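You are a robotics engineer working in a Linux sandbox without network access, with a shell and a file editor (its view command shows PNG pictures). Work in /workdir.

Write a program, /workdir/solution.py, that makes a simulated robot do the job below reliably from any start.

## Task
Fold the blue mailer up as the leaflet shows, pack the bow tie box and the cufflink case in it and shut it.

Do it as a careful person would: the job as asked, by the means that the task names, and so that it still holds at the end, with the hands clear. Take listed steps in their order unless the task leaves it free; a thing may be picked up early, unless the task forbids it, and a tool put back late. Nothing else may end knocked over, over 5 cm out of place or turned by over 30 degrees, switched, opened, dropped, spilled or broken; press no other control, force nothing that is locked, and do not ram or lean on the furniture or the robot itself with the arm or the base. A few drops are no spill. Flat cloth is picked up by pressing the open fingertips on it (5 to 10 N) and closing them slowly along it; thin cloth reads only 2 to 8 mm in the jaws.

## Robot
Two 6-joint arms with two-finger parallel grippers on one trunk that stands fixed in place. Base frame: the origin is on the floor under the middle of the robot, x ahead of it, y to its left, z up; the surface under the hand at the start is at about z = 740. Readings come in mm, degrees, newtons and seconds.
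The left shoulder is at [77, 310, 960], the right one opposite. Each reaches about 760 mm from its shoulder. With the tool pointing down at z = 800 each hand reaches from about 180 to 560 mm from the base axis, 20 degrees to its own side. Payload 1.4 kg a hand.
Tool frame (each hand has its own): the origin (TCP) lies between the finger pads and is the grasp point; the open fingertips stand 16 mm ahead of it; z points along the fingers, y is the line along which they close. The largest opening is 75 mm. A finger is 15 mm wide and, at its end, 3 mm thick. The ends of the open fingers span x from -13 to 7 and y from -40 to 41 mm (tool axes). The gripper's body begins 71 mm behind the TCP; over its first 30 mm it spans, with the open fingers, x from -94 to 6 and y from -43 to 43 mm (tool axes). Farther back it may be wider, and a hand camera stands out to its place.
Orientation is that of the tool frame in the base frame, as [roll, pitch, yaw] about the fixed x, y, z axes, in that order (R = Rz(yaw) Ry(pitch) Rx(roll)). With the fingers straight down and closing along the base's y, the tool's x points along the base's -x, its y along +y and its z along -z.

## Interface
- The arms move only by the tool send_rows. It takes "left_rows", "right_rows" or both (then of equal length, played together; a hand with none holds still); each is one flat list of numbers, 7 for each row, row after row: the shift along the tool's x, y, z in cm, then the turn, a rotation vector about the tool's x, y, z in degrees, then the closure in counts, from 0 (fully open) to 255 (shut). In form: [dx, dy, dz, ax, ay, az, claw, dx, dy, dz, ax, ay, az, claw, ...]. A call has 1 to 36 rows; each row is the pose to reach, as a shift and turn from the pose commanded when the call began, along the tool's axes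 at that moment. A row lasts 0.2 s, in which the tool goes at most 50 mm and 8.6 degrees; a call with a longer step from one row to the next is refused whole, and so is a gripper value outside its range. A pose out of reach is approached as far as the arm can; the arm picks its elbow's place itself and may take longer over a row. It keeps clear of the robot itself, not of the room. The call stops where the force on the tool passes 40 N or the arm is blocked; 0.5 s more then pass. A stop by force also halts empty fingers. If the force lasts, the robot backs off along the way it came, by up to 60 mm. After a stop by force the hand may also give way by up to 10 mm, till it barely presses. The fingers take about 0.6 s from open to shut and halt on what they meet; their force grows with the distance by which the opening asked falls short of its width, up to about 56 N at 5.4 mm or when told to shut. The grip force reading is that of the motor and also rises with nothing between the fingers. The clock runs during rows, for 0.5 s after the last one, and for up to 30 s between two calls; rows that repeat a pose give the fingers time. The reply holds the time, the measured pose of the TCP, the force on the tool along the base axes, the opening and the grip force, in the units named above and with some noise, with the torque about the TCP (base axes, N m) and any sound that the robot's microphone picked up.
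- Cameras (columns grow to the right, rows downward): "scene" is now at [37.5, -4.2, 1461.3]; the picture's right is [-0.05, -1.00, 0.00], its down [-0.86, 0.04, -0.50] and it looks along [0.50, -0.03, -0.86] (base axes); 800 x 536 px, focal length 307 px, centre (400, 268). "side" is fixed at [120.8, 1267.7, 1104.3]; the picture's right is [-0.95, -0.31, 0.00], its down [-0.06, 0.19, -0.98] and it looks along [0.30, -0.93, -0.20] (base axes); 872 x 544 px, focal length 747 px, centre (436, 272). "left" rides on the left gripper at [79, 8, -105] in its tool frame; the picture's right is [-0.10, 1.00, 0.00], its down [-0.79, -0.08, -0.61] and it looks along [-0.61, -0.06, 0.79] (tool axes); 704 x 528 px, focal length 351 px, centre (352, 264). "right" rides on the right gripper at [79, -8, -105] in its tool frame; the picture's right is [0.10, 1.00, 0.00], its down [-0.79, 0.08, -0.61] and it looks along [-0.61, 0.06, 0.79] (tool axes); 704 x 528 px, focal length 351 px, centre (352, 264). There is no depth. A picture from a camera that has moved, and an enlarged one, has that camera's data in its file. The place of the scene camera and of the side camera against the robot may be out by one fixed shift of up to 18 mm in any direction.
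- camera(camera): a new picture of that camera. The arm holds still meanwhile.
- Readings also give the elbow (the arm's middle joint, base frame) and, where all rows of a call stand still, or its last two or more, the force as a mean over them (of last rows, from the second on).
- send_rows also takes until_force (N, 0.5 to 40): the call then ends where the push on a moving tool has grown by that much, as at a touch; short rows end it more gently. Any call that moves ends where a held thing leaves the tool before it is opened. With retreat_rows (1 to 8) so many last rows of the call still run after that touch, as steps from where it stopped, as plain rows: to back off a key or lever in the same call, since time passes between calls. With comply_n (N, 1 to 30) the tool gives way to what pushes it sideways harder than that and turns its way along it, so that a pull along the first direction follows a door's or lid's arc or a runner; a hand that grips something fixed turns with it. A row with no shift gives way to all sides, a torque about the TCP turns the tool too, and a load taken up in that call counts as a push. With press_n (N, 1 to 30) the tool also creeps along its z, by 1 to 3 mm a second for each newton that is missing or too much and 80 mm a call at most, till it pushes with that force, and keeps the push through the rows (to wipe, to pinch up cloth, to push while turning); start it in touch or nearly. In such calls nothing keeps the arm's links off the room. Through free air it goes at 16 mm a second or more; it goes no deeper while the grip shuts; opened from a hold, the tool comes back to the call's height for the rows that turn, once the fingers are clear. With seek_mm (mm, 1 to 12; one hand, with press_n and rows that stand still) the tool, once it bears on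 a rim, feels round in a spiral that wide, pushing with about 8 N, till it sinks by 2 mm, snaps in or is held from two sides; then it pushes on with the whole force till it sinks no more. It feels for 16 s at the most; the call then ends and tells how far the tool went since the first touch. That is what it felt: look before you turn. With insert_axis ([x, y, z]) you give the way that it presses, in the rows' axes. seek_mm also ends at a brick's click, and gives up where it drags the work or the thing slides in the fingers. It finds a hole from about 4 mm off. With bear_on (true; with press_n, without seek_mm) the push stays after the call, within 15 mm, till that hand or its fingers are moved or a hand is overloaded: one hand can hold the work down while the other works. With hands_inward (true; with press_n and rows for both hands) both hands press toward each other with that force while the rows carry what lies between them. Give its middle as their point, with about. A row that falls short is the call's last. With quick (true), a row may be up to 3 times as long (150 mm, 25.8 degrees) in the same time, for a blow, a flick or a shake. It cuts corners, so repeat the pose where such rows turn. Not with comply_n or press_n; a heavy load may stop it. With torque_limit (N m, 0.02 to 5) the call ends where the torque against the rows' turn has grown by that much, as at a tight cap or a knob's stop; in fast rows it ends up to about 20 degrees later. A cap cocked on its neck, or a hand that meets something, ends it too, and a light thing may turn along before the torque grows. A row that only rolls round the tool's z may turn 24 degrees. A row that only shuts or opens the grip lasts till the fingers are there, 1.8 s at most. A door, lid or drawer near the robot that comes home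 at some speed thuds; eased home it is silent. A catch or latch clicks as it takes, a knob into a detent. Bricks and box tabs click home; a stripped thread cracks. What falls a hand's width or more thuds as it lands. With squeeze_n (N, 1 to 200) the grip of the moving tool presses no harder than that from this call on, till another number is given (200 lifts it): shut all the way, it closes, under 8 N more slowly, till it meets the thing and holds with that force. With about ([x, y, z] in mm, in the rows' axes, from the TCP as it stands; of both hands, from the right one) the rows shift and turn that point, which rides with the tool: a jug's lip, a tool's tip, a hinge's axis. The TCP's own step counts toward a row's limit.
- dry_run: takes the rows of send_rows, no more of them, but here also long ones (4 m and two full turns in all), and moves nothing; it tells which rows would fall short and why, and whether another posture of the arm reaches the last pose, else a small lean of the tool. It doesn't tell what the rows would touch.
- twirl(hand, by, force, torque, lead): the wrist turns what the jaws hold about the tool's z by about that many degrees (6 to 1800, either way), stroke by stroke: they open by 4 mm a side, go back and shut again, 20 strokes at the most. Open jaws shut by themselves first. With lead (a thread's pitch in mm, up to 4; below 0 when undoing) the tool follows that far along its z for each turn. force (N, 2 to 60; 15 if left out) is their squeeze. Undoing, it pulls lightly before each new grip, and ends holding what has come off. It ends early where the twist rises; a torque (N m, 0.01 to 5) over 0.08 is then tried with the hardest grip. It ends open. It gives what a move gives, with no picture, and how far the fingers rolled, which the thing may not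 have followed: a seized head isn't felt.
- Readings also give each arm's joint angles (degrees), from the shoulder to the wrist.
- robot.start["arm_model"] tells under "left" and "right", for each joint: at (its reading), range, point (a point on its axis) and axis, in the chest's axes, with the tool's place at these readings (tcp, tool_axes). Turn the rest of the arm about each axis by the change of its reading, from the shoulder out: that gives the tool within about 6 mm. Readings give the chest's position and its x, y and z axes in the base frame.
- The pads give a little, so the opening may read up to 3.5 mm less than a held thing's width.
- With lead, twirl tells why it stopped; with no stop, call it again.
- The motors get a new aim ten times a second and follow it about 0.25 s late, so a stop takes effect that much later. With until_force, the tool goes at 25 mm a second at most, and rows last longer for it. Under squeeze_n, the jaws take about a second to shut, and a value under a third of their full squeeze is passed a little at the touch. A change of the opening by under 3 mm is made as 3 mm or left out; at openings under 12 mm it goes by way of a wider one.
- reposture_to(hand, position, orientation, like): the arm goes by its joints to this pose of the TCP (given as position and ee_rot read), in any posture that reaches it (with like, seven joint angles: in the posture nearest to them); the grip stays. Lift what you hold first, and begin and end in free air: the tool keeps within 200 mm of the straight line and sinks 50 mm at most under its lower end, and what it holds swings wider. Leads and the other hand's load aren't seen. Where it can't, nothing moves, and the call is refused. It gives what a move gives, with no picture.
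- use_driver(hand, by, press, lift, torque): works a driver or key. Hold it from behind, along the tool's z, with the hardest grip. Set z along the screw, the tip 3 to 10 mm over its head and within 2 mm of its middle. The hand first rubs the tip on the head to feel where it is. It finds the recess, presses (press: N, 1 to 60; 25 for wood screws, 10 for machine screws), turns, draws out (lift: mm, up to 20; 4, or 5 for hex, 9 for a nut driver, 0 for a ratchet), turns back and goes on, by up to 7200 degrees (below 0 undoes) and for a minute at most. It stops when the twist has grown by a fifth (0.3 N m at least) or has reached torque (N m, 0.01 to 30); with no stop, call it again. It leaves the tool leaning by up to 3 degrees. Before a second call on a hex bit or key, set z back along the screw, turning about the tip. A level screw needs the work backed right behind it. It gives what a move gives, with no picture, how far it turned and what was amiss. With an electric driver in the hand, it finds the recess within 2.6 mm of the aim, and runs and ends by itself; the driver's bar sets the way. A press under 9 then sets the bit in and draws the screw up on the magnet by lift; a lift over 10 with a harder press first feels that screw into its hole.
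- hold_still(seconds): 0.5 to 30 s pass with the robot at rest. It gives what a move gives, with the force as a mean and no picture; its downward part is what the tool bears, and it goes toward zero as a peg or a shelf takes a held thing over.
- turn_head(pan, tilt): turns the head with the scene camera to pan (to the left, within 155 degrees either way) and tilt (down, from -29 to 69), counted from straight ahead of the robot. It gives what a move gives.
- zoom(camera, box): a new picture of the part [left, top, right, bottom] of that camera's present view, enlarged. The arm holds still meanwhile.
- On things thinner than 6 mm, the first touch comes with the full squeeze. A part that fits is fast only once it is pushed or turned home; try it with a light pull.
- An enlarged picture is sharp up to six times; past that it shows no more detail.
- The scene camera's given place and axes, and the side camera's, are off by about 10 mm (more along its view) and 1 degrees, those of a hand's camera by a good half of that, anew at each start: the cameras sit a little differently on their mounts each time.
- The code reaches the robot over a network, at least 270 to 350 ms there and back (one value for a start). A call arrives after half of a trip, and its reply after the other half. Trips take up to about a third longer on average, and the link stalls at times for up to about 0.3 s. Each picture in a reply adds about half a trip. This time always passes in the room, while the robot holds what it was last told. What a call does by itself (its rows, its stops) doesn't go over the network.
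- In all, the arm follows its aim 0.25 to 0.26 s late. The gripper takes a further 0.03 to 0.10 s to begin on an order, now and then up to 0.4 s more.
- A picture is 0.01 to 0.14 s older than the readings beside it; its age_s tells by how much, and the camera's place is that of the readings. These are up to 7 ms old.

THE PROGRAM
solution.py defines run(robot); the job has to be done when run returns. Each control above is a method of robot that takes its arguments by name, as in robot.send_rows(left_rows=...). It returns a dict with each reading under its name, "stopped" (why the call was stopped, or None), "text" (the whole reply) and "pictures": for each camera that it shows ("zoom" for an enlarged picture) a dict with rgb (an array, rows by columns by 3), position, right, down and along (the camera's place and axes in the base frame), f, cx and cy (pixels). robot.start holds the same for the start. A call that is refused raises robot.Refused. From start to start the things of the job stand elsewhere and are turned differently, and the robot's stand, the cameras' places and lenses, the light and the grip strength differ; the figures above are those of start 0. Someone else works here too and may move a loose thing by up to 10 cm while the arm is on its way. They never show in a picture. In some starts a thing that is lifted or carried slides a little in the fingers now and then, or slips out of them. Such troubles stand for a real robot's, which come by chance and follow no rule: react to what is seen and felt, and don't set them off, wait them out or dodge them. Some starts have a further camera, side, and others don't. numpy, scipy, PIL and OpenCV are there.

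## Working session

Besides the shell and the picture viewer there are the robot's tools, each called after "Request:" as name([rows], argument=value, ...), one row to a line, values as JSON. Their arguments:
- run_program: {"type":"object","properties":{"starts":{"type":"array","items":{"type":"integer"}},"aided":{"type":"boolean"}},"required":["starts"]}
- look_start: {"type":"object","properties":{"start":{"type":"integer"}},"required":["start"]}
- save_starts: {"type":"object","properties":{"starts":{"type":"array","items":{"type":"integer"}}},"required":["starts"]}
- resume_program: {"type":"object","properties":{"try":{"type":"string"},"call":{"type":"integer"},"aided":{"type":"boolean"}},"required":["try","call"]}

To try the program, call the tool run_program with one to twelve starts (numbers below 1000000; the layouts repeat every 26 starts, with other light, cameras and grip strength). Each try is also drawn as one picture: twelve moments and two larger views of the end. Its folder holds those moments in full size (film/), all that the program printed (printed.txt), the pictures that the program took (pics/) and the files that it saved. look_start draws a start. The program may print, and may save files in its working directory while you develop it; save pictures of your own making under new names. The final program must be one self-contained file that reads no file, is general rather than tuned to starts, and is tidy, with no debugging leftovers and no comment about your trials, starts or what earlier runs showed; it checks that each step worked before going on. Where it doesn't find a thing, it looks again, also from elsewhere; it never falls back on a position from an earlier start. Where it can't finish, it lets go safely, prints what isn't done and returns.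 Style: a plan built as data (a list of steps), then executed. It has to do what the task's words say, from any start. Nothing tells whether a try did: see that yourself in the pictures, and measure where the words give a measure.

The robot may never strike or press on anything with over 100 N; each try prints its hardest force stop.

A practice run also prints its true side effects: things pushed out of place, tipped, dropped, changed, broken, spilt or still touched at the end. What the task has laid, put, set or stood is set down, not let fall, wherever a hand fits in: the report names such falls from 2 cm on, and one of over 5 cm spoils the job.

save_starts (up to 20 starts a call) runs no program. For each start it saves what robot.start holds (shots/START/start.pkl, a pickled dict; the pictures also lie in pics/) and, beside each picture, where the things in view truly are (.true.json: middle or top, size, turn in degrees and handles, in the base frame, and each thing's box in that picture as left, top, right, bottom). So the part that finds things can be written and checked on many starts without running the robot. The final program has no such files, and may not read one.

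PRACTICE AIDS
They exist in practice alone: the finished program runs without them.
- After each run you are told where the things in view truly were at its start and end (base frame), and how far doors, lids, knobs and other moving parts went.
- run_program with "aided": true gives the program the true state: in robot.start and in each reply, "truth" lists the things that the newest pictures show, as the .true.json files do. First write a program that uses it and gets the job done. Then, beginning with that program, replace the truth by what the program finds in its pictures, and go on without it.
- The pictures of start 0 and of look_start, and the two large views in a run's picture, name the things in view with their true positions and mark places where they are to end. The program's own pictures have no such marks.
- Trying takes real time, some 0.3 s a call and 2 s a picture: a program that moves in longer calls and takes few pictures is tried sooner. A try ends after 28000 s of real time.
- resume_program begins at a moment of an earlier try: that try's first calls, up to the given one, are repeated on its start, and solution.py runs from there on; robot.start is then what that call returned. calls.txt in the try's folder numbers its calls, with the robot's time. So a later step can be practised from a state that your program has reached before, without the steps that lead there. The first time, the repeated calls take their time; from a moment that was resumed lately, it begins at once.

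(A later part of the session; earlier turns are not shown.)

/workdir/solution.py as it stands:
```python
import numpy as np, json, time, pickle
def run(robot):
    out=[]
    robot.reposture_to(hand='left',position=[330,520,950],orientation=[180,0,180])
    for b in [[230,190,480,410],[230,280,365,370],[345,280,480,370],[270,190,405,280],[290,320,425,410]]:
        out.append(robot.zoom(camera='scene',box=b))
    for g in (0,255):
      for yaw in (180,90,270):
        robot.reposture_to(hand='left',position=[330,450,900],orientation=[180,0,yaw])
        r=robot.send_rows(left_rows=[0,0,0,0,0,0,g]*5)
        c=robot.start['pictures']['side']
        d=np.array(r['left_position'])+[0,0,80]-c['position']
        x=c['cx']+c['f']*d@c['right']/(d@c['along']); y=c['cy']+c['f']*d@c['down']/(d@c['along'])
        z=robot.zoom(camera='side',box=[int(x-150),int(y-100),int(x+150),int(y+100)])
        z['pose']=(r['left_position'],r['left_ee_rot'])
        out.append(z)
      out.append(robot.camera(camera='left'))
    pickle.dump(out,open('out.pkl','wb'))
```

View /workdir/view/a.png

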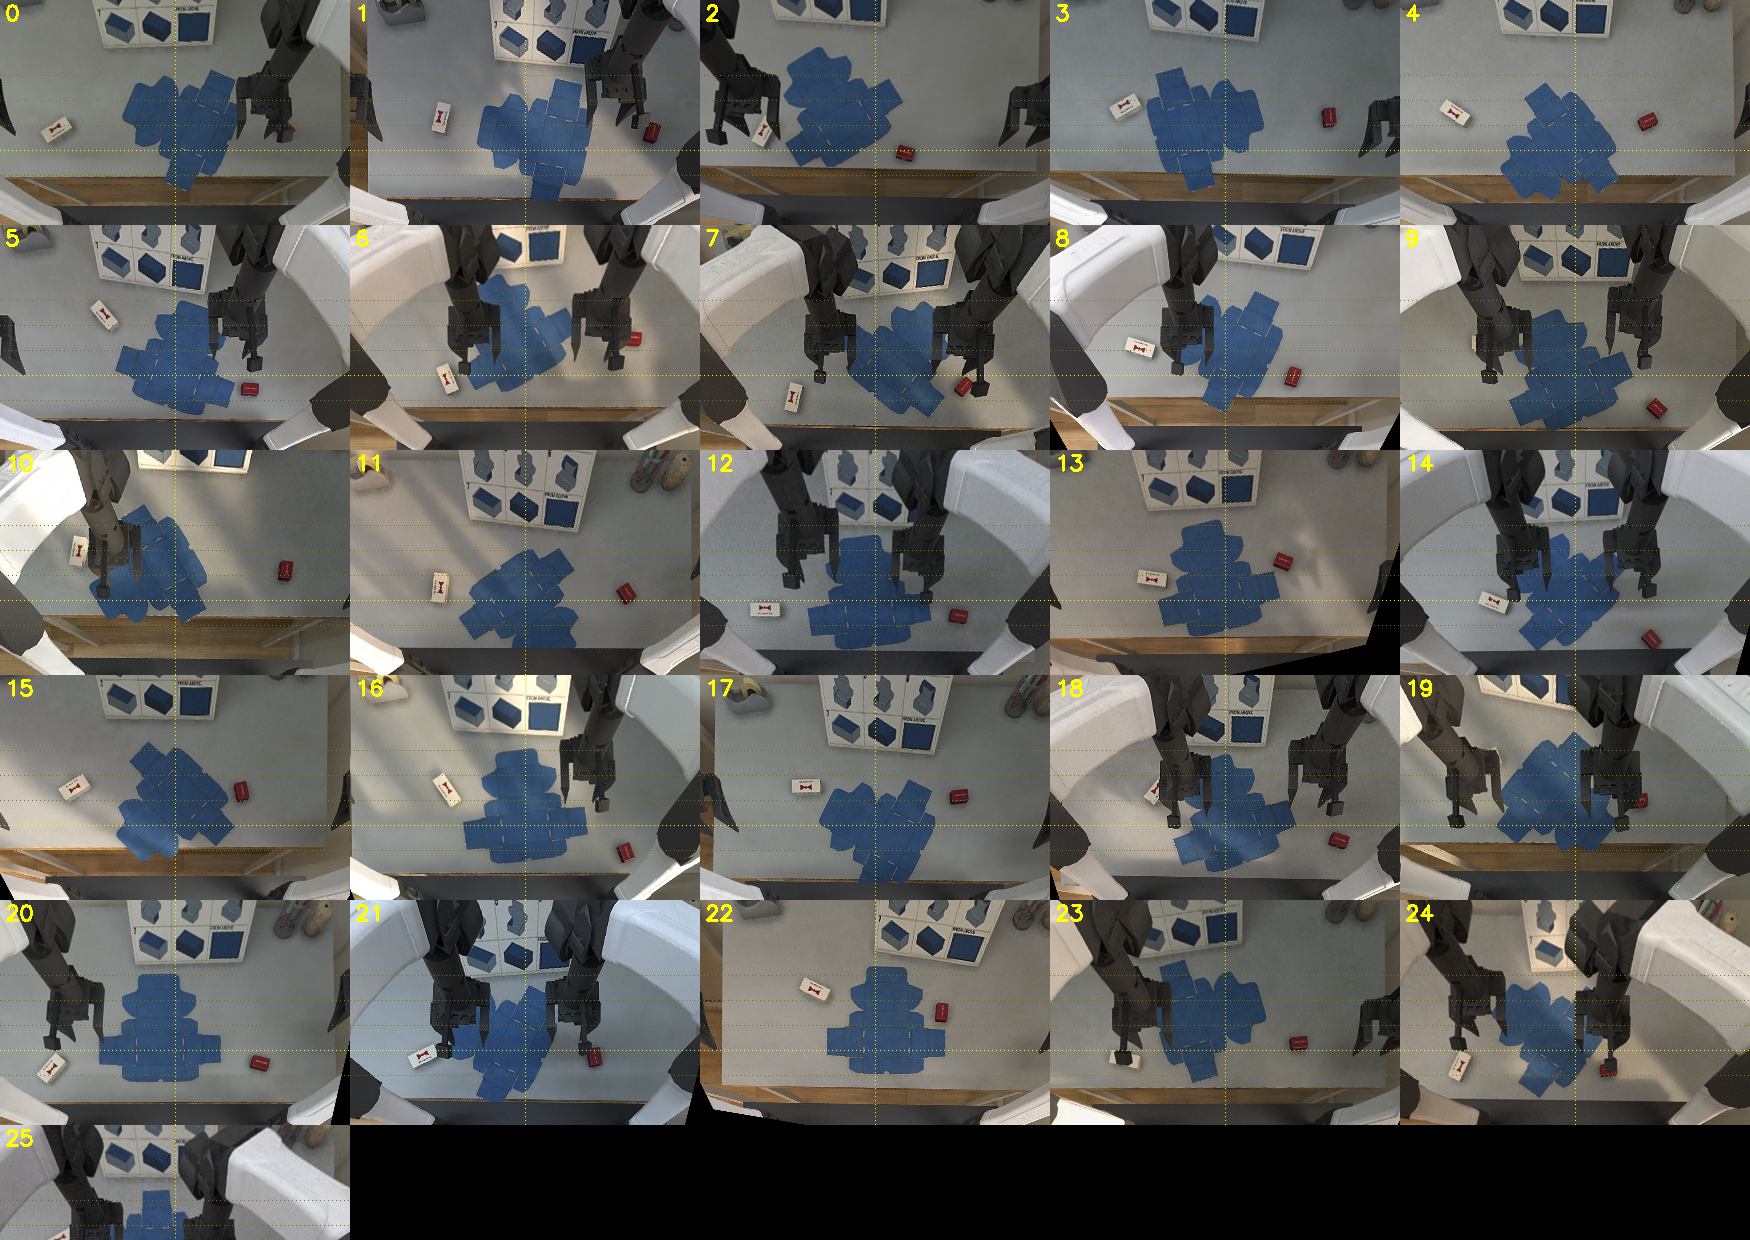

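```bash
cd /workdir
cat > dev/lib0.py <<'E'
import numpy as np, json, pickle, cv2
from scipy.spatial.transform import Rotation as Rot
np.set_printoptions(precision=1,suppress=True,linewidth=200)
A=lambda *a: np.array(a,float)
unit=lambda v: np.asarray(v,float)/np.linalg.norm(v)
def rx(d): return Rot.from_euler('x',d,degrees=True).as_matrix()
def ry(d): return Rot.from_euler('y',d,degrees=True).as_matrix()
def rz(d): return Rot.from_euler('z',d,degrees=True).as_matrix()
SG={'left':-1,'right':1}
LO=A(-148,-88,2,-88,2,-118); HI=A(173,118,175,88,178,118)
TIP=A(0,0,16)
def fk(h,q):
    s=SG[h]; R=rz(s*q[0]); p=A(60,-300*s,960)+R@A(20,0,0)
    R=R@ry(q[1]); p=p+R@A(0,0,264); R=R@ry(q[2]); p=p+R@A(-60,0,245); R=R@ry(q[3]); p=p+R@A(0,0,74)
    R=R@rx(s*(q[4]-90))@rz(s*q[5]); return p+R@A(44,0,166.3),R
def ik(h,p,R):
    s=SG[h]; W=p-R@A(44,0,166.3)-A(60,-300*s,960); a=np.degrees(np.arctan2(W[1],W[0]))
    Q=rz(-a)@R; b=-np.degrees(np.arcsin(Q[1,2])); ph=np.arctan2(Q[0,2],Q[2,2])%(2*np.pi)
    S=rx(-b)@ry(-np.degrees(ph))@Q; c=np.degrees(np.arctan2(S[1,0],S[0,0]))
    r=np.hypot(W[0],W[1])-20-74*np.sin(ph); z=W[2]-74*np.cos(ph); L1,L2=264,np.hypot(60,245)
    k=(r*r+z*z-L1*L1-L2*L2)/(2*L1*L2)
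    if k>1: return None
    e=np.arccos(k); q2=np.arctan2(r,z)-np.arctan2(L2*np.sin(e),L1+L2*k); q3=e+np.arctan2(60,245)
    return A(s*a,np.degrees(q2),np.degrees(q3),np.degrees(ph-q2-q3),90+s*b,s*c)
def axes(z,x):
    z=unit(z); x=np.asarray(x,float); x=unit(x-z*(x@z)); return np.stack([x,np.cross(z,x),z],1)
class Rig:
    def __init__(s,robot):
        s.r=robot; s.last=robot.start; s.f=open('log.txt','w'); s.cmd={}; s.g={'left':0,'right':0}; s.snaps=[]; s.T={}; s.data=[]
        s.upd(robot.start)
        s.cams={k:v for k,v in robot.start.get('pictures',{}).items()}
        for h in SG: s.cmd[h]=s.meas(h); s.g[h]=int(np.clip(round(255*(1-s.last[h+'_grip_width']/75)),0,255))
    def log(s,*a): print(*a,file=s.f,flush=True)
    def upd(s,r):
        if 'left_position' in r: s.last=r
        s.now={}
        for t in r.get('truth') or []: s.T[t['name'].replace('blue mailer','').strip()]=t; s.now[t['name'].replace('blue mailer','').strip()]=t
        for l in r['text'].split('\n'):
            if l and ':' not in l[:45] and 'taken' not in l and 'times' not in l and 'joints allow' not in l or l.startswith(('stop','sound','heard')): s.log('   !!',l)
        return r
    def meas(s,h):
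        return np.array(s.last[h+'_position']),Rot.from_euler('xyz',s.last[h+'_ee_rot'],degrees=True).as_matrix()
    def frame(s):
        m=s.T['']; s.c=A(*m['centre'][:2],740); s.M=rz(m['yaw'])
    def P(s,tip,z,x):
        R=s.M@axes(z,x); return s.c+s.M@np.asarray(tip,float)-R@TIP,R
    def tip(s,h):
        p,R=s.meas(h); return s.M.T@(p+R@TIP-s.c)
    def repo(s,h,pose):
        s.upd(s.r.reposture_to(hand=h,position=pose[0].tolist(),orientation=Rot.from_matrix(pose[1]).as_euler('xyz',degrees=True).tolist())); s.cmd[h]=pose
    def go(s,step=20,rstep=8,tail=0,grip={},kw={},**path):
        seq={}
        n=max(len(v) for v in path.values())
        for h in path: seq[h]=[]
        cur={h:s.cmd[h] for h in path}
        for i in range(n):
            nxt={h:path[h][min(i,len(path[h])-1)] for h in path}
            rv={h:Rot.from_matrix(cur[h][1].T@nxt[h][1]).as_rotvec() for h in path}
            k=max(int(np.ceil(max(np.linalg.norm(nxt[h][0]-cur[h][0])/step,np.degrees(np.linalg.norm(rv[h]))/rstep,1e-6))) for h in path)
            for j in range(1,k+1):
                for h in path:
                    R=cur[h][1]@Rot.from_rotvec(rv[h]*j/k).as_matrix()
                    a=cur[h][0]+cur[h][1]@TIP; b=nxt[h][0]+nxt[h][1]@TIP
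                    seq[h].append((a+(b-a)*j/k-R@TIP,R))
            cur=nxt
        s.g.update(grip)
        for h in path:
            seq[h]+=[seq[h][-1]]*tail
            for p in seq[h]:
                q=ik(h,*p)
                if q is None or (q<LO).any() or (q>HI).any(): s.log('   !! IK',h,q); break
        N=len(seq[h])
        for i in range(0,N,36):
            a={}
            for h in path:
                p0,R0=s.cmd[h]; rows=[]
                for p,R in seq[h][i:i+36]: rows+=list(R0.T@(p-p0)/10)+list(Rot.from_matrix(R0.T@R).as_rotvec(degrees=True))+[s.g[h]]
                a[h+'_rows']=[float(v) for v in rows]; s.cmd[h]=(p,R)
            r=s.upd(s.r.send_rows(**a,**kw))
            for h in path: s.data.append((h,s.cmd[h],r[h+'_joint angles'],s.meas(h)))
        return r
    def settle(s,h,pose,n=2):
        for i in range(n):
            p,R=s.meas(h); e=pose[0]-p
            if np.linalg.norm(e)<1: break
            s.go(**{h:[(s.cmd[h][0]+e,s.cmd[h][1])]})
    def state(s,tag,h=None,parts=None):
        t=' '.join('%s=%.0f'%(''.join(w[0] if w!='lid' else 'L' for w in k.split()),v['now']) for k,v in sorted(s.now.items()) if 'now' in v and (abs(v['now'])>0.5))
        m=s.now.get('')
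        if m: t+=' M%s y%.0f t%s'%(s.M.T@(np.array(m['centre'])-s.c),m['yaw'],m['tilt'])
        if h: t='tip%s F%s w%.1f '%(s.tip(h),s.M.T@np.array(s.last.get(h+'_mean force',s.last[h+'_force'])),s.last[h+'_grip_width'])+t
        s.log(tag,t)
    def zoom(s,cam,at,half):
        if cam not in s.cams: s.cams[cam]=s.upd(s.r.camera(camera=cam))['pictures'][cam]
        c=s.cams[cam]; d=s.c+s.M@np.asarray(at,float)-c['position']; z=d@c['along']
        x=c['cx']+c['f']*d@c['right']/z; y=c['cy']+c['f']*d@c['down']/z; w=half*c['f']/z
        H,W=c['rgb'].shape[:2]
        return s.upd(s.r.zoom(camera=cam,box=[int(max(0,x-w)),int(max(0,y-w*.65)),int(min(W,x+w)),int(min(H,y+w*.65))]))['pictures']['zoom']
    def snap(s,tag,cam='side',at=(0,0,60),half=260):
        p=s.zoom(cam,at,half) if cam in('side','scene') else s.upd(s.r.camera(camera=cam))['pictures'][cam]
        im=cv2.resize(p['rgb'][:,:,::-1],(600,400),interpolation=cv2.INTER_AREA); im=((im/255.)**0.7*255).astype(np.uint8)
        cv2.putText(im,tag,(5,22),0,0.7,(0,255,255),2); s.snaps.append(im)
        L=s.snaps+[0*im]*(-len(s.snaps)%3)
        cv2.imwrite('snaps.png',np.vstack([np.hstack(L[i:i+3]) for i in range(0,len(L),3)]))
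        pickle.dump(s.data,open('data.pkl','wb'))
        return p
sin=lambda d:np.sin(np.radians(d)); cos=lambda d:np.cos(np.radians(d))
E
cat > dev/mk.sh <<'E'
cat dev/lib0.py $1 > solution.py
E
cat > dev/e1.py <<'E'
def run(robot):
    g=Rig(robot); g.frame()
    DN=(0,0,-1)
    g.repo('right',g.P((195,0,80),DN,(0,-1,0)))
    g.go(right=[g.P((195,0,-14),DN,(0,-1,0))],step=10,tail=2); g.state('hold','right')
    t=25; z=(0,sin(t),-cos(t)); x=(-1,0,0)
    g.repo('left',g.P((-30,-140,80),z,x))
    g.go(left=[g.P((-30,-140,15),z,x)],grip={'left':255},tail=2); g.settle('left',g.P((-30,-140,15),z,x)); g.state('above','left')
    g.go(left=[g.P((-30,-140,-6),z,x)],step=5,tail=2); g.state('down','left')
    g.snap('down'); g.snap('down','left')
    for v in (-130,-124,-118):
        g.go(left=[g.P((-30,v,-4),z,x)],step=3,tail=2); g.state('push %d'%v,'left')
    g.snap('push','left')
    for a in (5,10,15,20,30,40,50,60):
        g.go(left=[g.P((-30,-59-58*cos(a),-3+66*sin(a)),z,x)],step=3,tail=2); g.state('arc %d'%a,'left')
        if a in(20,60): g.snap('arc'); 
    g.go(left=[g.P((-30,-150,45),z,x)],step=10,tail=2); g.state('rel','left')
    g.upd(robot.hold_still(seconds=5)); g.state('rel5','left')
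    g.snap('rel')
E
sh dev/mk.sh dev/e1.py
```

```text
(no output)
```

Request:
run_program(starts=[22], aided=true)

```text
start 22: the program ran to its end; ended at 47 s after 26 calls; force stops 0; side effects: gift mailer right side is still touched; gift mailer right inner is still touched; picture: runs/006_start22/film.png
truly, at the start (base frame, mm): blue mailer middle [433.0, -52.0, 741.0], turned -89.0 degrees; bow tie box middle [623.0, 231.0, 749.0], turned 66.0 degrees; blue mailer inside top [437.0, -52.0, 743.0], turned -89.0 degrees; cufflink case middle [551.0, -270.0, 751.0], turned 177.0 degrees; blue mailer right inner wall middle [435.0, -257.0, 741.0], turned to 0.0 degrees (shut 90.0, open 0.0); blue mailer right wall top middle [434.0, -221.0, 741.0], turned to 0.0 degrees (shut 90.0, open 0.0); blue mailer left inner wall middle [431.0, 153.0, 741.0], turned to 0.0 degrees (shut 90.0, open 0.0); blue mailer right front ear middle [343.0, -174.0, 741.0], turned to -0.0 degrees (shut 90.0, open 0.0); blue mailer right outer wall middle [434.0, -184.0, 741.0], turned to -0.0 degrees (shut 90.0, open 0.0); blue mailer left wall top middle [431.0, 117.0, 741.0], turned to 0.0 degrees (shut 90.0, open 0.0)
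truly, at the end (base frame, mm): blue mailer middle [442.0, -53.0, 741.0], turned -92.0 degrees; bow tie box middle [623.0, 231.0, 749.0], turned 66.0 degrees; blue mailer inside top [446.0, -53.0, 743.0], turned -92.0 degrees; cufflink case middle [551.0, -270.0, 751.0], turned 177.0 degrees; blue mailer right inner wall middle [436.0, -258.0, 741.0], turned to -0.0 degrees (shut 90.0, open 0.0); blue mailer right wall top middle [437.0, -221.0, 741.0], turned to 0.0 degrees (shut 90.0, open 0.0); blue mailer right outer wall middle [438.0, -185.0, 741.0], turned to -0.0 degrees (shut 90.0, open 0.0); blue mailer front wall middle [350.0, -50.0, 741.0], turned to -0.0 degrees (shut 90.0, open 0.0); blue mailer right back ear middle [529.0, -176.0, 742.0], turned to 0.0 degrees (shut 90.0, open 0.0); blue mailer left front ear middle [354.0, 71.0, 742.0], turned to 0.0 degrees (shut 90.0, open 0.0); blue mailer right front ear middle [347.0, -171.0, 742.0], turned to 0.0 degrees (shut 90.0, open 0.0); blue mailer left outer wall middle [446.0, 79.0, 741.0], turned to -0.0 degrees (shut 90.0, open 0.0); blue mailer right lid wing middle [622.0, -170.0, 742.0], turned to 0.0 degrees (shut 90.0, open 0.0); blue mailer left wall top middle [447.0, 116.0, 741.0], turned to 0.0 degrees (shut 90.0, open 0.0); blue mailer back wall middle [534.0, -55.0, 741.0], turned to -0.0 degrees (shut 90.0, open 0.0); blue mailer left inner wall middle [448.0, 152.0, 742.0], turned to -0.0 degrees (shut 90.0, open 0.0)
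truly, parts that move: blue mailer right inner wall turns from 90 (shut) to 0 (open) degrees: 0 at the start, 0 to 0 on the way, -0 at the end; blue mailer right wall top turns from 90 (shut) to 0 (open) degrees: 0 at the start, 0 to 0 on the way, 0 at the end; blue mailer left inner wall turns from 90 (shut) to 0 (open) degrees: 0 at the start, 0 to 0 on the way, -0 at the end; blue mailer right front ear turns from 90 (shut) to 0 (open) degrees: -0 at the start, -0 to -0 on the way, 0 at the end; blue mailer right outer wall turns from 90 (shut) to 0 (open) degrees: -0 at the start, -0 to -0 on the way, -0 at the end; blue mailer left wall top turns from 90 (shut) to 0 (open) degrees: 0 at the start, 0 to 0 on the way, 0 at the end; blue mailer right back ear turns from 90 (shut) to 0 (open) degrees: 0 at the start, 0 to 0 on the way, 0 at the end; blue mailer right lid wing turns from 90 (shut) to 0 (open) degrees: 0 at the start, 0 to 0 on the way, 0 at the end
```

```bash
cd /workdir; d=$(ls -d runs/* | tail -1); cat $d/log.txt; cp $d/snaps.png view/s.png
```

```text
hold tip[192.2   3.4   1.3] F[-0.7 -1.1  7.5] w74.9  M[0. 0. 1.] y-89 t0
above tip[ -29.  -140.1   15.3] F[2.6 0.1 0.7] w0.0  M[0. 0. 1.] y-89 t0
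down tip[ -30.1 -141.3    3.2] F[-5.1 -2.5  5.2] w0.0  M[0. 0. 1.] y-89 t0
push -130 tip[ -30.9 -134.6    3. ] F[-5.1 -4.5  5. ] w0.0  M[0. 0. 2.] y-90 t0
push -124 tip[ -31.2 -133.5    3.3] F[-4.2 -4.7  4.9] w0.0  M[0. 1. 2.] y-90 t0
push -118 tip[ -30.5 -128.9    3.2] F[-4.2 -5.7  4.9] w0.0  M[0.1 5.  2. ] y-91 t0
arc 5 tip[ -31.5 -124.5    3.6] F[-1.2 -2.5  0.8] w0.0  M[1.1 8.  2. ] y-92 t0
arc 10 tip[ -32.9 -124.1    4.3] F[-2.4 -2.7 -0.4] w0.0  M[1.2 9.  2. ] y-92 t0
arc 15 tip[ -35.3 -123.5    5.5] F[-0.6 -1.8 -2.1] w0.0  M[1.2 9.  2. ] y-92 t0
arc 20 tip[ -33.5 -119.4    9.8] F[ 0.5 -0.3 -2.8] w0.0  M[1.2 9.  2. ] y-92 t0
arc 30 tip[ -33.7 -113.9   20.2] F[ 0.9 -0.2 -2.9] w0.0  M[1.2 9.  2. ] y-92 t0
arc 40 tip[ -33.  -108.2   29.4] F[ 0.1 -0.4 -2.1] w0.0  M[1.2 9.  2. ] y-92 t0
arc 50 tip[ -34.1 -100.6   38.3] F[ 0.4 -0.4 -2.6] w0.0  M[1.2 9.  2. ] y-92 t0
arc 60 tip[-34.2 -91.9  45.3] F[-1.3 -1.3 -2.2] w0.0  M[1.2 9.  2. ] y-92 t0
rel tip[ -32.  -150.    38.9] F[ 4.1  1.7 -1.8] w0.0  M[1.2 9.  2. ] y-92 t0
rel5 tip[ -31.9 -150.2   39.1] F[ 3.3  1.5 -1.4] w0.0  M[1.2 9.  1. ] y-92 t0
```

View /workdir/view/s.png

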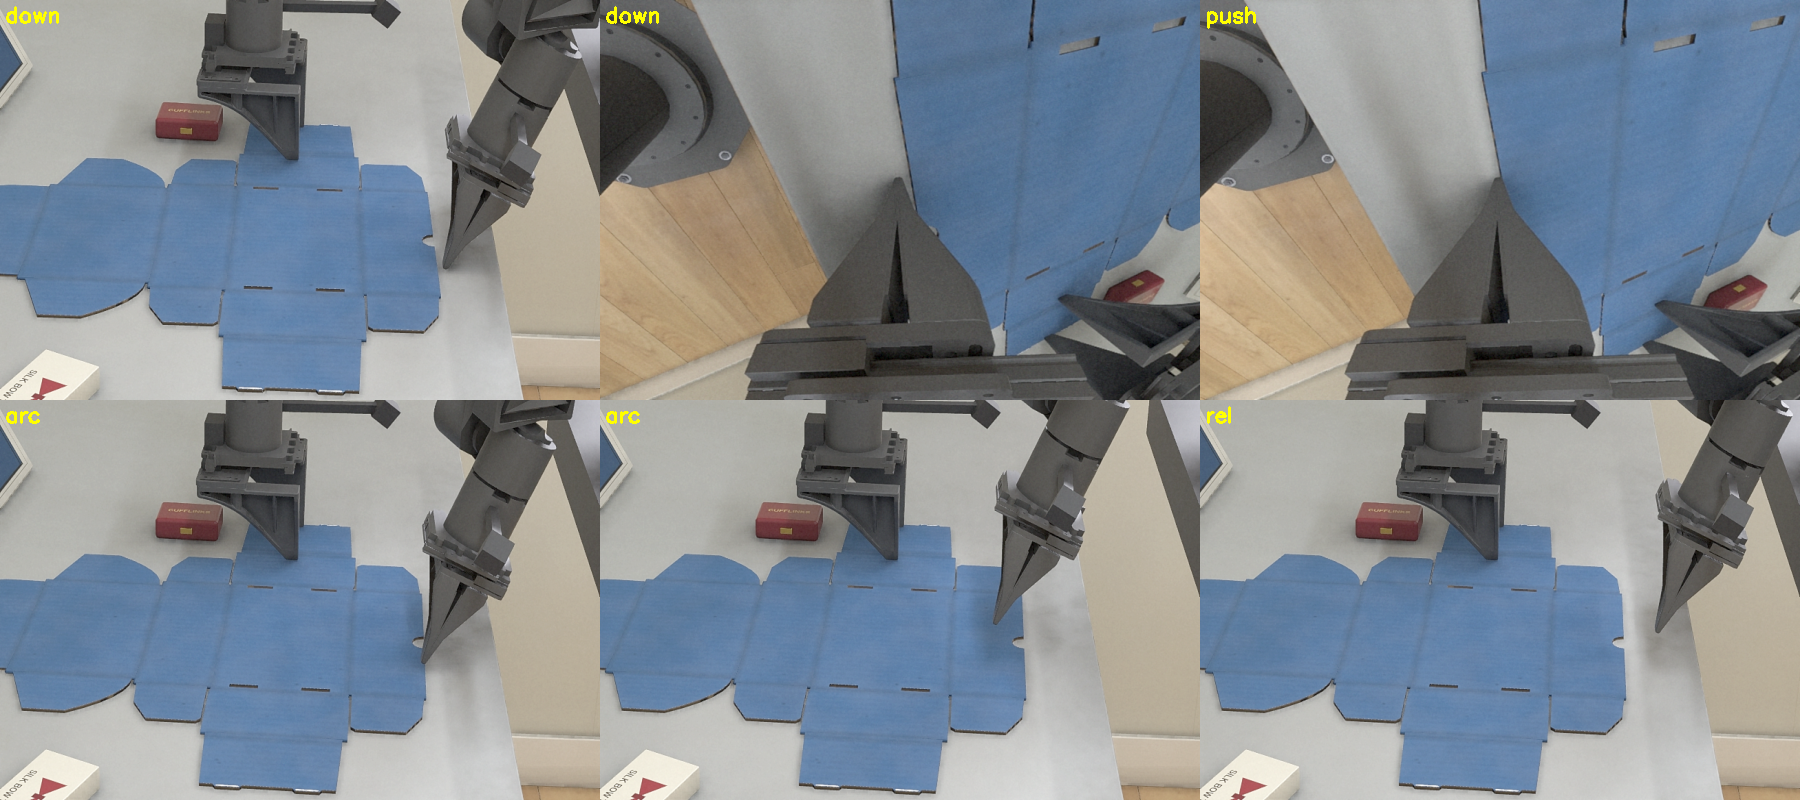

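```bash
cd /workdir; cat > dev/show.sh <<'E'
d=$(ls -d runs/* | tail -1); echo $d; cat $d/log.txt; cp $d/snaps.png view/s.png; tail -5 $d/printed.txt | cut -c1-300
E
cat > dev/e1.py <<'E'
def run(robot):
    g=Rig(robot); g.frame()
    DN=(0,0,-1)
    hz=(-.2,.1,-1); hx=(1,-1,0)
    g.repo('right',g.P((10,50,80),hz,hx))
    g.go(right=[g.P((10,50,-22),hz,hx)],step=10,tail=2); g.state('hold','right')
    t=50; z=(sin(t),0,-cos(t)); x=(0,-1,0)
    g.repo('left',g.P((-255,0,80),z,x))
    g.go(left=[g.P((-255,0,15),z,x)],grip={'left':255},tail=2); g.settle('left',g.P((-255,0,15),z,x)); g.state('above','left')
    g.go(left=[g.P((-255,0,-6),z,x)],step=5,tail=2); g.state('down','left')
    g.snap('down','left')
    for v in (-240,-230,-220,-210):
        g.go(left=[g.P((v,0,-4),z,x)],step=3,tail=2); g.state('push %d'%v,'left')
    g.snap('push','left')
    for a in (5,10,15,20,30,40,50,60):
        g.go(left=[g.P((-172-40*cos(a),0,-3+50*sin(a)),z,x)],step=3,tail=2); g.state('arc %d'%a,'left')
        if a in(20,60): g.snap('arc','left'); 
    g.go(left=[g.P((-270,0,45),z,x)],step=10,tail=2); g.state('rel','left')
    g.upd(robot.hold_still(seconds=5)); g.state('rel5','left')
    g.snap('rel')
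    g.go(left=[g.P((-270,0,145),z,x)],step=30)
    t=30; z=(0,sin(t),-cos(t)); x=(-1,0,0); u=-25
    g.repo('left',g.P((u,-140,80),z,x))
    g.go(left=[g.P((u,-140,15),z,x)],grip={'left':255},tail=2); g.settle('left',g.P((u,-140,15),z,x)); g.state('above','left')
    g.go(left=[g.P((u,-140,-4),z,x)],step=5,tail=2); g.state('down','left')
    for v in (-124,-118,-112):
        g.go(left=[g.P((u,v,-2),z,x)],step=3,tail=2); g.state('push %d'%v,'left')
    for a in (5,10,15,20,30,40,50,60):
        g.go(left=[g.P((u,-59-53*cos(a),-2+66*sin(a)),z,x)],step=3,tail=2); g.state('arc %d'%a,'left')
        if a in(20,): g.snap('arc'); 
    g.go(left=[g.P((u,-150,45),z,x)],step=10,tail=2); g.state('rel','left')
E
sh dev/mk.sh dev/e1.py
```

```text
(no output)
```

Request:
run_program(starts=[22], aided=true)

```text
start 22: the program ran to its end; ended at 81 s after 43 calls; force stops 0; side effects: gift mailer back is still touched; picture: runs/007_start22/film.png
truly, at the start (base frame, mm): blue mailer middle [433.0, -52.0, 741.0], turned -89.0 degrees; bow tie box middle [623.0, 231.0, 749.0], turned 66.0 degrees; blue mailer inside top [437.0, -52.0, 743.0], turned -89.0 degrees; cufflink case middle [551.0, -270.0, 751.0], turned 177.0 degrees; blue mailer right inner wall middle [435.0, -257.0, 741.0], turned to 0.0 degrees (shut 90.0, open 0.0); blue mailer right wall top middle [434.0, -221.0, 741.0], turned to 0.0 degrees (shut 90.0, open 0.0); blue mailer left inner wall middle [431.0, 153.0, 741.0], turned to 0.0 degrees (shut 90.0, open 0.0); blue mailer right front ear middle [343.0, -174.0, 741.0], turned to -0.0 degrees (shut 90.0, open 0.0); blue mailer right outer wall middle [434.0, -184.0, 741.0], turned to -0.0 degrees (shut 90.0, open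 0.0); blue mailer left wall top middle [431.0, 117.0, 741.0], turned to 0.0 degrees (shut 90.0, open 0.0)
truly, at the end (base frame, mm): blue mailer middle [446.0, -61.0, 742.0], turned -91.0 degrees; bow tie box middle [623.0, 231.0, 749.0], turned 66.0 degrees; blue mailer inside top [450.0, -61.0, 743.0], turned -91.0 degrees; cufflink case middle [551.0, -270.0, 751.0], turned 177.0 degrees; blue mailer back wall middle [538.0, -62.0, 741.0], turned to 0.0 degrees (shut 90.0, open 0.0); blue mailer front wall middle [354.0, -60.0, 742.0], turned to -0.0 degrees (shut 90.0, open 0.0); blue mailer left front ear middle [356.0, 61.0, 742.0], turned to 0.0 degrees (shut 90.0, open 0.0); blue mailer right back ear middle [535.0, -184.0, 742.0], turned to 0.0 degrees (shut 90.0, open 0.0); blue mailer right outer wall middle [444.0, -193.0, 742.0], turned to 0.0 degrees (shut 90.0, open 0.0); blue mailer lid middle [629.0, -64.0, 741.0], turned to 0.0 degrees (shut 90.0, open 0.0); blue mailer left back ear middle [539.0, 59.0, 742.0], turned to 0.0 degrees (shut 90.0, open 0.0); blue mailer left outer wall middle [448.0, 71.0, 742.0], turned to -0.0 degrees (shut 90.0, open 0.0); blue mailer right wall top middle [444.0, -230.0, 742.0], turned to -0.0 degrees (shut 90.0, open 0.0); blue mailer right lid wing middle [628.0, -176.0, 742.0], turned to 0.0 degrees (shut 90.0, open 0.0); blue mailer right front ear middle [353.0, -181.0, 742.0], turned to 0.0 degrees (shut 90.0, open 0.0); blue mailer left lid wing middle [631.0, 48.0, 742.0], turned to 0.0 degrees (shut 90.0, open 0.0)
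truly, parts that move: blue mailer right inner wall turns from 90 (shut) to 0 (open) degrees: 0 at the start, 0 to 0 on the way, 0 at the end; blue mailer right wall top turns from 90 (shut) to 0 (open) degrees: 0 at the start, 0 to 0 on the way, -0 at the end; blue mailer left inner wall turns from 90 (shut) to 0 (open) degrees: 0 at the start, 0 to 0 on the way, 0 at the end; blue mailer right front ear turns from 90 (shut) to 0 (open) degrees: -0 at the start, -0 to -0 on the way, 0 at the end; blue mailer right outer wall turns from 90 (shut) to 0 (open) degrees: -0 at the start, -0 to -0 on the way, 0 at the end; blue mailer left wall top turns from 90 (shut) to 0 (open) degrees: 0 at the start, 0 to 0 on the way, -0 at the end; blue mailer back wall turns from 90 (shut) to 0 (open) degrees: -0 at the start, -0 to -0 on the way, 0 at the end; blue mailer right back ear turns from 90 (shut) to 0 (open) degrees: 0 at the start, 0 to 0 on the way, 0 at the end
```

```bash
cd /workdir; sh dev/show.sh
```

```text
runs/007_start22
hold tip[ 6.8 53.2  6.6] F[ 1.  -3.5  9.2] w74.9  M[0. 0. 2.] y-89 t0
above tip[-255.4    0.6   15.2] F[1.5 0.6 1.2] w0.0  M[0. 0. 2.] y-89 t0
down tip[-255.7   -2.     0.1] F[ 0.3 -5.1  3.8] w0.0  M[0. 0. 2.] y-89 t0
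push -240 tip[-247.7    2.7    0.3] F[-5.4  3.2  1.6] w0.0  M[0. 0. 2.] y-89 t0
push -230 tip[-239.2    4.6    0.3] F[-6.1  3.   2.3] w0.0  M[0. 0. 2.] y-89 t0
push -220 tip[-230.5    4.1    1.1] F[-6.4  3.5  2.2] w0.0  M[5.  1.9 2. ] y-89 t0
push -210 tip[-221.1    3.4    1.2] F[-6.6  2.   3.1] w0.0  M[14.1  5.8  2. ] y-87 t0
arc 5 tip[-221.1    3.4    1.7] F[-5.9  4.7 -0.2] w0.0  M[14.1  5.8  2. ] y-87 t0
arc 10 tip[-221.3    3.2    2.2] F[-5.1  4.5 -1. ] w0.0  M[14.1  5.8  2. ] y-87 t0
arc 15 tip[-219.8    2.6    3.7] F[-4.1  4.9 -2.1] w0.0  M[14.1  5.8  2. ] y-87 t0
arc 20 tip[-212.6   -0.9    5.9] F[-0.9  3.1 -2.5] w0.0  M[14.1  5.8  2. ] y-87 t0
arc 30 tip[-209.4    0.3   14.2] F[-1.5  4.4 -2.6] w0.0  M[14.1  5.8  2. ] y-87 t0
arc 40 tip[-206.2    0.4   21. ] F[-1.   4.5 -2.9] w0.0  M[14.1  5.8  2. ] y-87 t0
arc 50 tip[-201.     0.5   27.8] F[-0.8  3.5 -2.3] w0.0  M[14.1  5.8  2. ] y-87 t0
arc 60 tip[-195.2   -0.5   32.3] F[-1.3  4.6 -2.1] w0.0  M[14.1  5.8  2. ] y-87 t0
rel tip[-269.2   -0.8   47.3] F[ 2.  -4.9  1.5] w0.0  M[14.1  5.8  2. ] y-87 t0
rel5 tip[-269.4   -0.4   47.3] F[ 1.7 -3.6  1.3] w0.0  M[14.1  5.8  2. ] y-87 t0
above tip[ -24.8 -140.7   14.8] F[ 0.4 -0.3  1.8] w0.0  M[14.1  5.8  2. ] y-87 t0
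down tip[ -27.3 -141.8    3.4] F[-5.5 -2.2  5. ] w0.0  M[14.1  5.8  2. ] y-87 t0
push -124 tip[ -25.8 -131.3    3.3] F[-3.8 -4.6  3.5] w0.0  M[14.1  5.8  2. ] y-87 t0
push -118 tip[ -25.8 -129.8    3.5] F[-3.  -5.9  4.2] w0.0  M[14.1  6.8  2. ] y-88 t0
push -112 tip[ -25.1 -125.3    3.7] F[-3.5 -6.5  5.5] w0.0  M[12.2  8.8  2. ] y-89 t0
arc 5 tip[ -26.6 -121.9    3.9] F[-2.  -2.4  1.1] w0.0  M[10.2 11.8  2. ] y-90 t0
arc 10 tip[ -27.7 -120.8    4.2] F[-0.8 -2.7 -0.7] w0.0  M[ 9.2 12.8  2. ] y-91 t0
arc 15 tip[ -27.4 -119.4    6.3] F[-0.2 -2.  -1.4] w0.0  M[ 9.2 12.8  2. ] y-91 t0
arc 20 tip[ -27.9 -114.6   10.1] F[ 1.  -0.1 -3.1] w0.0  M[ 9.2 12.8  2. ] y-91 t0
arc 30 tip[ -27.3 -110.6   21.4] F[ 0.1 -0.6 -2.1] w0.0  M[ 9.2 12.8  2. ] y-91 t0
arc 40 tip[ -29.  -104.3   30.3] F[ 0.2 -0.4 -2.6] w0.0  M[ 9.2 12.8  2. ] y-91 t0
arc 50 tip[-27.9 -97.4  38.6] F[-0.4 -0.8 -2.3] w0.0  M[ 9.2 12.8  2. ] y-91 t0
arc 60 tip[-27.7 -89.5  46.3] F[ 0.2 -0.5 -2.5] w0.0  M[ 9.2 12.8  2. ] y-91 t0
rel tip[ -27.3 -150.    39.1] F[ 4.   1.4 -1.6] w0.0  M[ 9.2 12.8  2. ] y-91 t0
```

View /workdir/view/s.png

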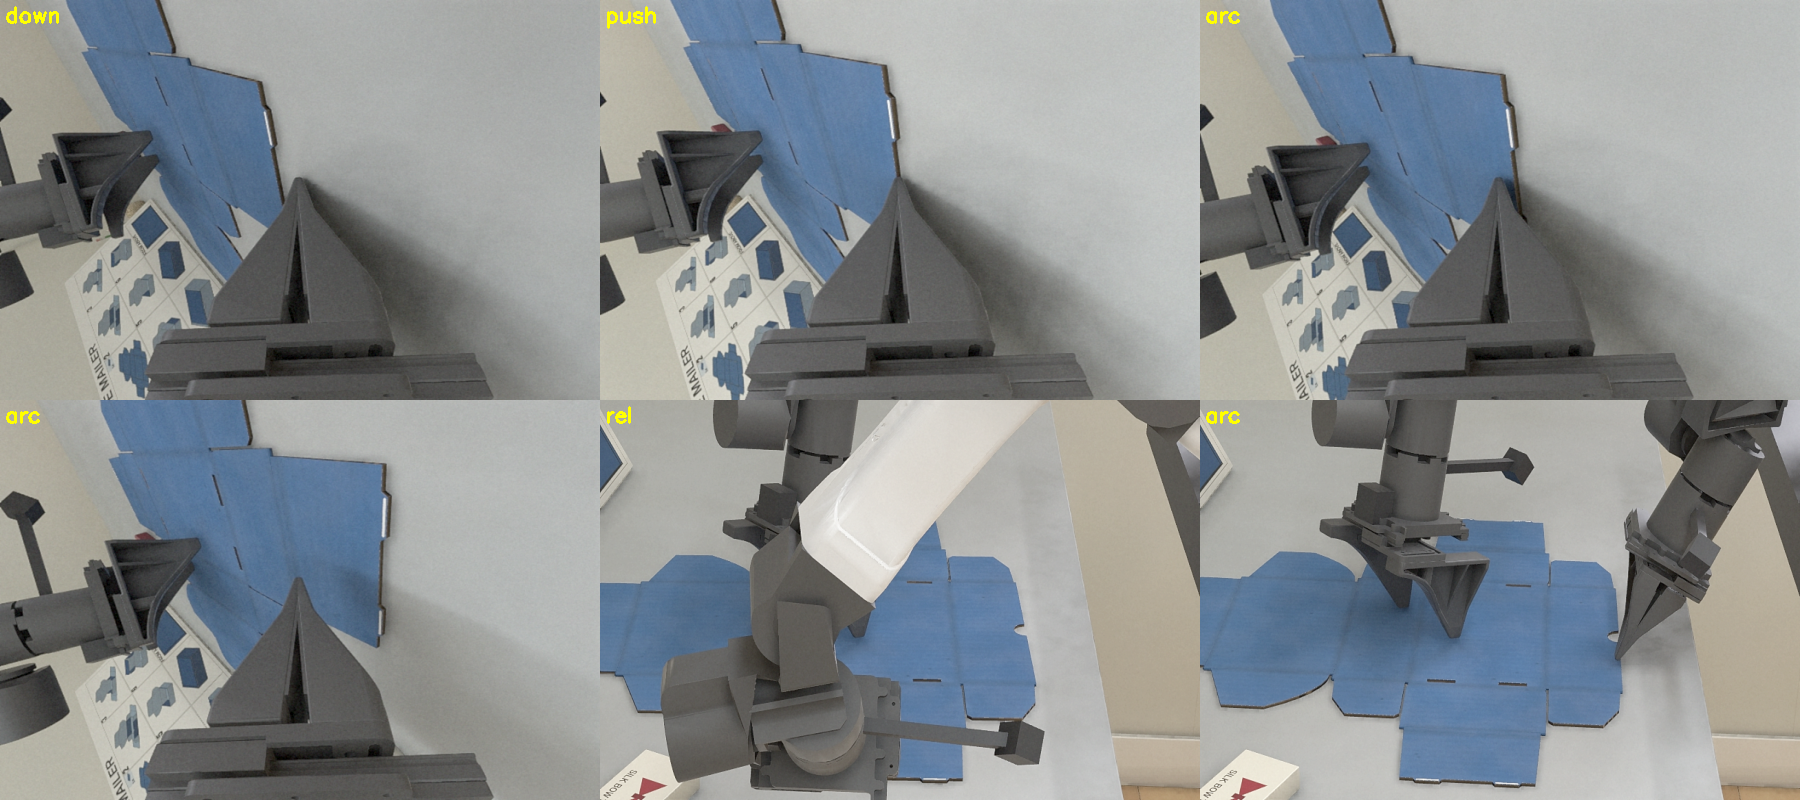

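```bash
cd /workdir; cat > dev/e1.py <<'E'
def run(robot):
    g=Rig(robot); g.frame()
    DN=(0,0,-1)
    hz=(-.25,0,-1); hx=(1,0,0)
    g.repo('right',g.P((60,0,80),hz,hx))
    g.go(right=[g.P((60,0,-5),hz,hx)],step=20,tail=2); g.state('hold','right')
    g.go(right=[g.P((60,0,-55),hz,hx)],step=10,tail=2); g.state('hold','right')
    first=True
    for name,t,grip in (('pad30',30,0),('pad5',5,0),('pad55',55,0),('closed40',40,255)):
        g.frame()
        z=A(sin(t),0,-cos(t)); x=(0,-1,0); off=A(cos(t),0,sin(t))*(37.5 if grip==0 else 0)
        P=lambda u,zz: g.P(A(u,0,zz)+off,z,x)
        if first: g.repo('left',P(-255,80)); first=False
        g.go(left=[P(-255,60),P(-255,15)],grip={'left':grip},tail=2); g.settle('left',P(-255,15))
        g.go(left=[P(-255,-3)],step=5,tail=2); g.state(name+' down','left')
        g.go(left=[P(-236,-3),P(-215,-3)],step=4,tail=2); g.state('push','left')
        g.snap(name,'left')
        for zz in (2,6,10,14,20,30):
            g.go(left=[P(-215,zz)],step=2,tail=2); g.state('up %d'%zz,'left')
        g.snap(name+' up','left')
        g.go(left=[P(-270,40)],step=10,tail=2); g.state('rel','left')
E
sh dev/mk.sh dev/e1.py
```

```text
(no output)
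```

Request:
run_program(starts=[22], aided=true)

```text
start 22: the program ran to its end; ended at 105 s after 57 calls; force stops 0; side effects: gift mailer is still touched; picture: runs/008_start22/film.png
truly, at the start (base frame, mm): blue mailer middle [433.0, -52.0, 741.0], turned -89.0 degrees; bow tie box middle [623.0, 231.0, 749.0], turned 66.0 degrees; blue mailer inside top [437.0, -52.0, 743.0], turned -89.0 degrees; cufflink case middle [551.0, -270.0, 751.0], turned 177.0 degrees; blue mailer right inner wall middle [435.0, -257.0, 741.0], turned to 0.0 degrees (shut 90.0, open 0.0); blue mailer right wall top middle [434.0, -221.0, 741.0], turned to 0.0 degrees (shut 90.0, open 0.0); blue mailer left inner wall middle [431.0, 153.0, 741.0], turned to 0.0 degrees (shut 90.0, open 0.0); blue mailer right front ear middle [343.0, -174.0, 741.0], turned to -0.0 degrees (shut 90.0, open 0.0); blue mailer right outer wall middle [434.0, -184.0, 741.0], turned to -0.0 degrees (shut 90.0, open 0.0); blue mailer left wall top middle [431.0, 117.0, 741.0], turned to 0.0 degrees (shut 90.0, open 0.0)
truly, at the end (base frame, mm): blue mailer middle [436.0, -52.0, 741.0], turned -89.0 degrees; bow tie box middle [623.0, 231.0, 749.0], turned 66.0 degrees; blue mailer inside top [440.0, -52.0, 743.0], turned -89.0 degrees; cufflink case middle [551.0, -270.0, 751.0], turned 177.0 degrees; blue mailer right outer wall middle [438.0, -184.0, 742.0], turned to 0.0 degrees (shut 90.0, open 0.0); blue mailer left inner wall middle [432.0, 153.0, 742.0], turned to 0.7 degrees (shut 90.0, open 0.0); blue mailer right wall top middle [439.0, -221.0, 742.0], turned to -0.0 degrees (shut 90.0, open 0.0); blue mailer right front ear middle [347.0, -175.0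, 742.0], turned to -0.0 degrees (shut 90.0, open 0.0); blue mailer right back ear middle [529.0, -172.0, 742.0], turned to 0.0 degrees (shut 90.0, open 0.0); blue mailer front wall middle [344.0, -54.0, 742.0], turned to 0.0 degrees (shut 90.0, open 0.0); blue mailer back wall middle [528.0, -50.0, 741.0], turned to 0.0 degrees (shut 90.0, open 0.0); blue mailer left wall top middle [433.0, 117.0, 742.0], turned to 0.6 degrees (shut 90.0, open 0.0); blue mailer right inner wall middle [440.0, -257.0, 742.0], turned to -0.0 degrees (shut 90.0, open 0.0); blue mailer left outer wall middle [433.0, 80.0, 742.0], turned to 0.0 degrees (shut 90.0, open 0.0); blue mailer left front ear middle [342.0, 68.0, 742.0], turned to 0.0 degrees (shut 90.0, open 0.0); blue mailer right lid wing middle [622.0, -161.0, 742.0], turned to 0.0 degrees (shut 90.0, open 0.0)
truly, parts that move: blue mailer right inner wall turns from 90 (shut) to 0 (open) degrees: 0 at the start, 0 to 0 on the way, -0 at the end; blue mailer right wall top turns from 90 (shut) to 0 (open) degrees: 0 at the start, 0 to 0 on the way, -0 at the end; blue mailer left inner wall turns from 90 (shut) to 0 (open) degrees: 0 at the start, 0 to 3.4 on the way, 0.7 at the end; blue mailer right front ear turns from 90 (shut) to 0 (open) degrees: -0 at the start, -0 to -0 on the way, -0 at the end; blue mailer right outer wall turns from 90 (shut) to 0 (open) degrees: -0 at the start, -0 to -0 on the way, 0 at the end; blue mailer left wall top turns from 90 (shut) to 0 (open) degrees: 0 at the start, 0 to 3.7 on the way, 0.6 at the end; blue mailer right back ear turns from 90 (shut) to 0 (open) degrees: 0 at the start, 0 to 0 on the way, 0 at the end; blue mailer back wall turns from 90 (shut) to 0 (open) degrees: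 -0 at the start, -0 to -0 on the way, 0 at the end
```

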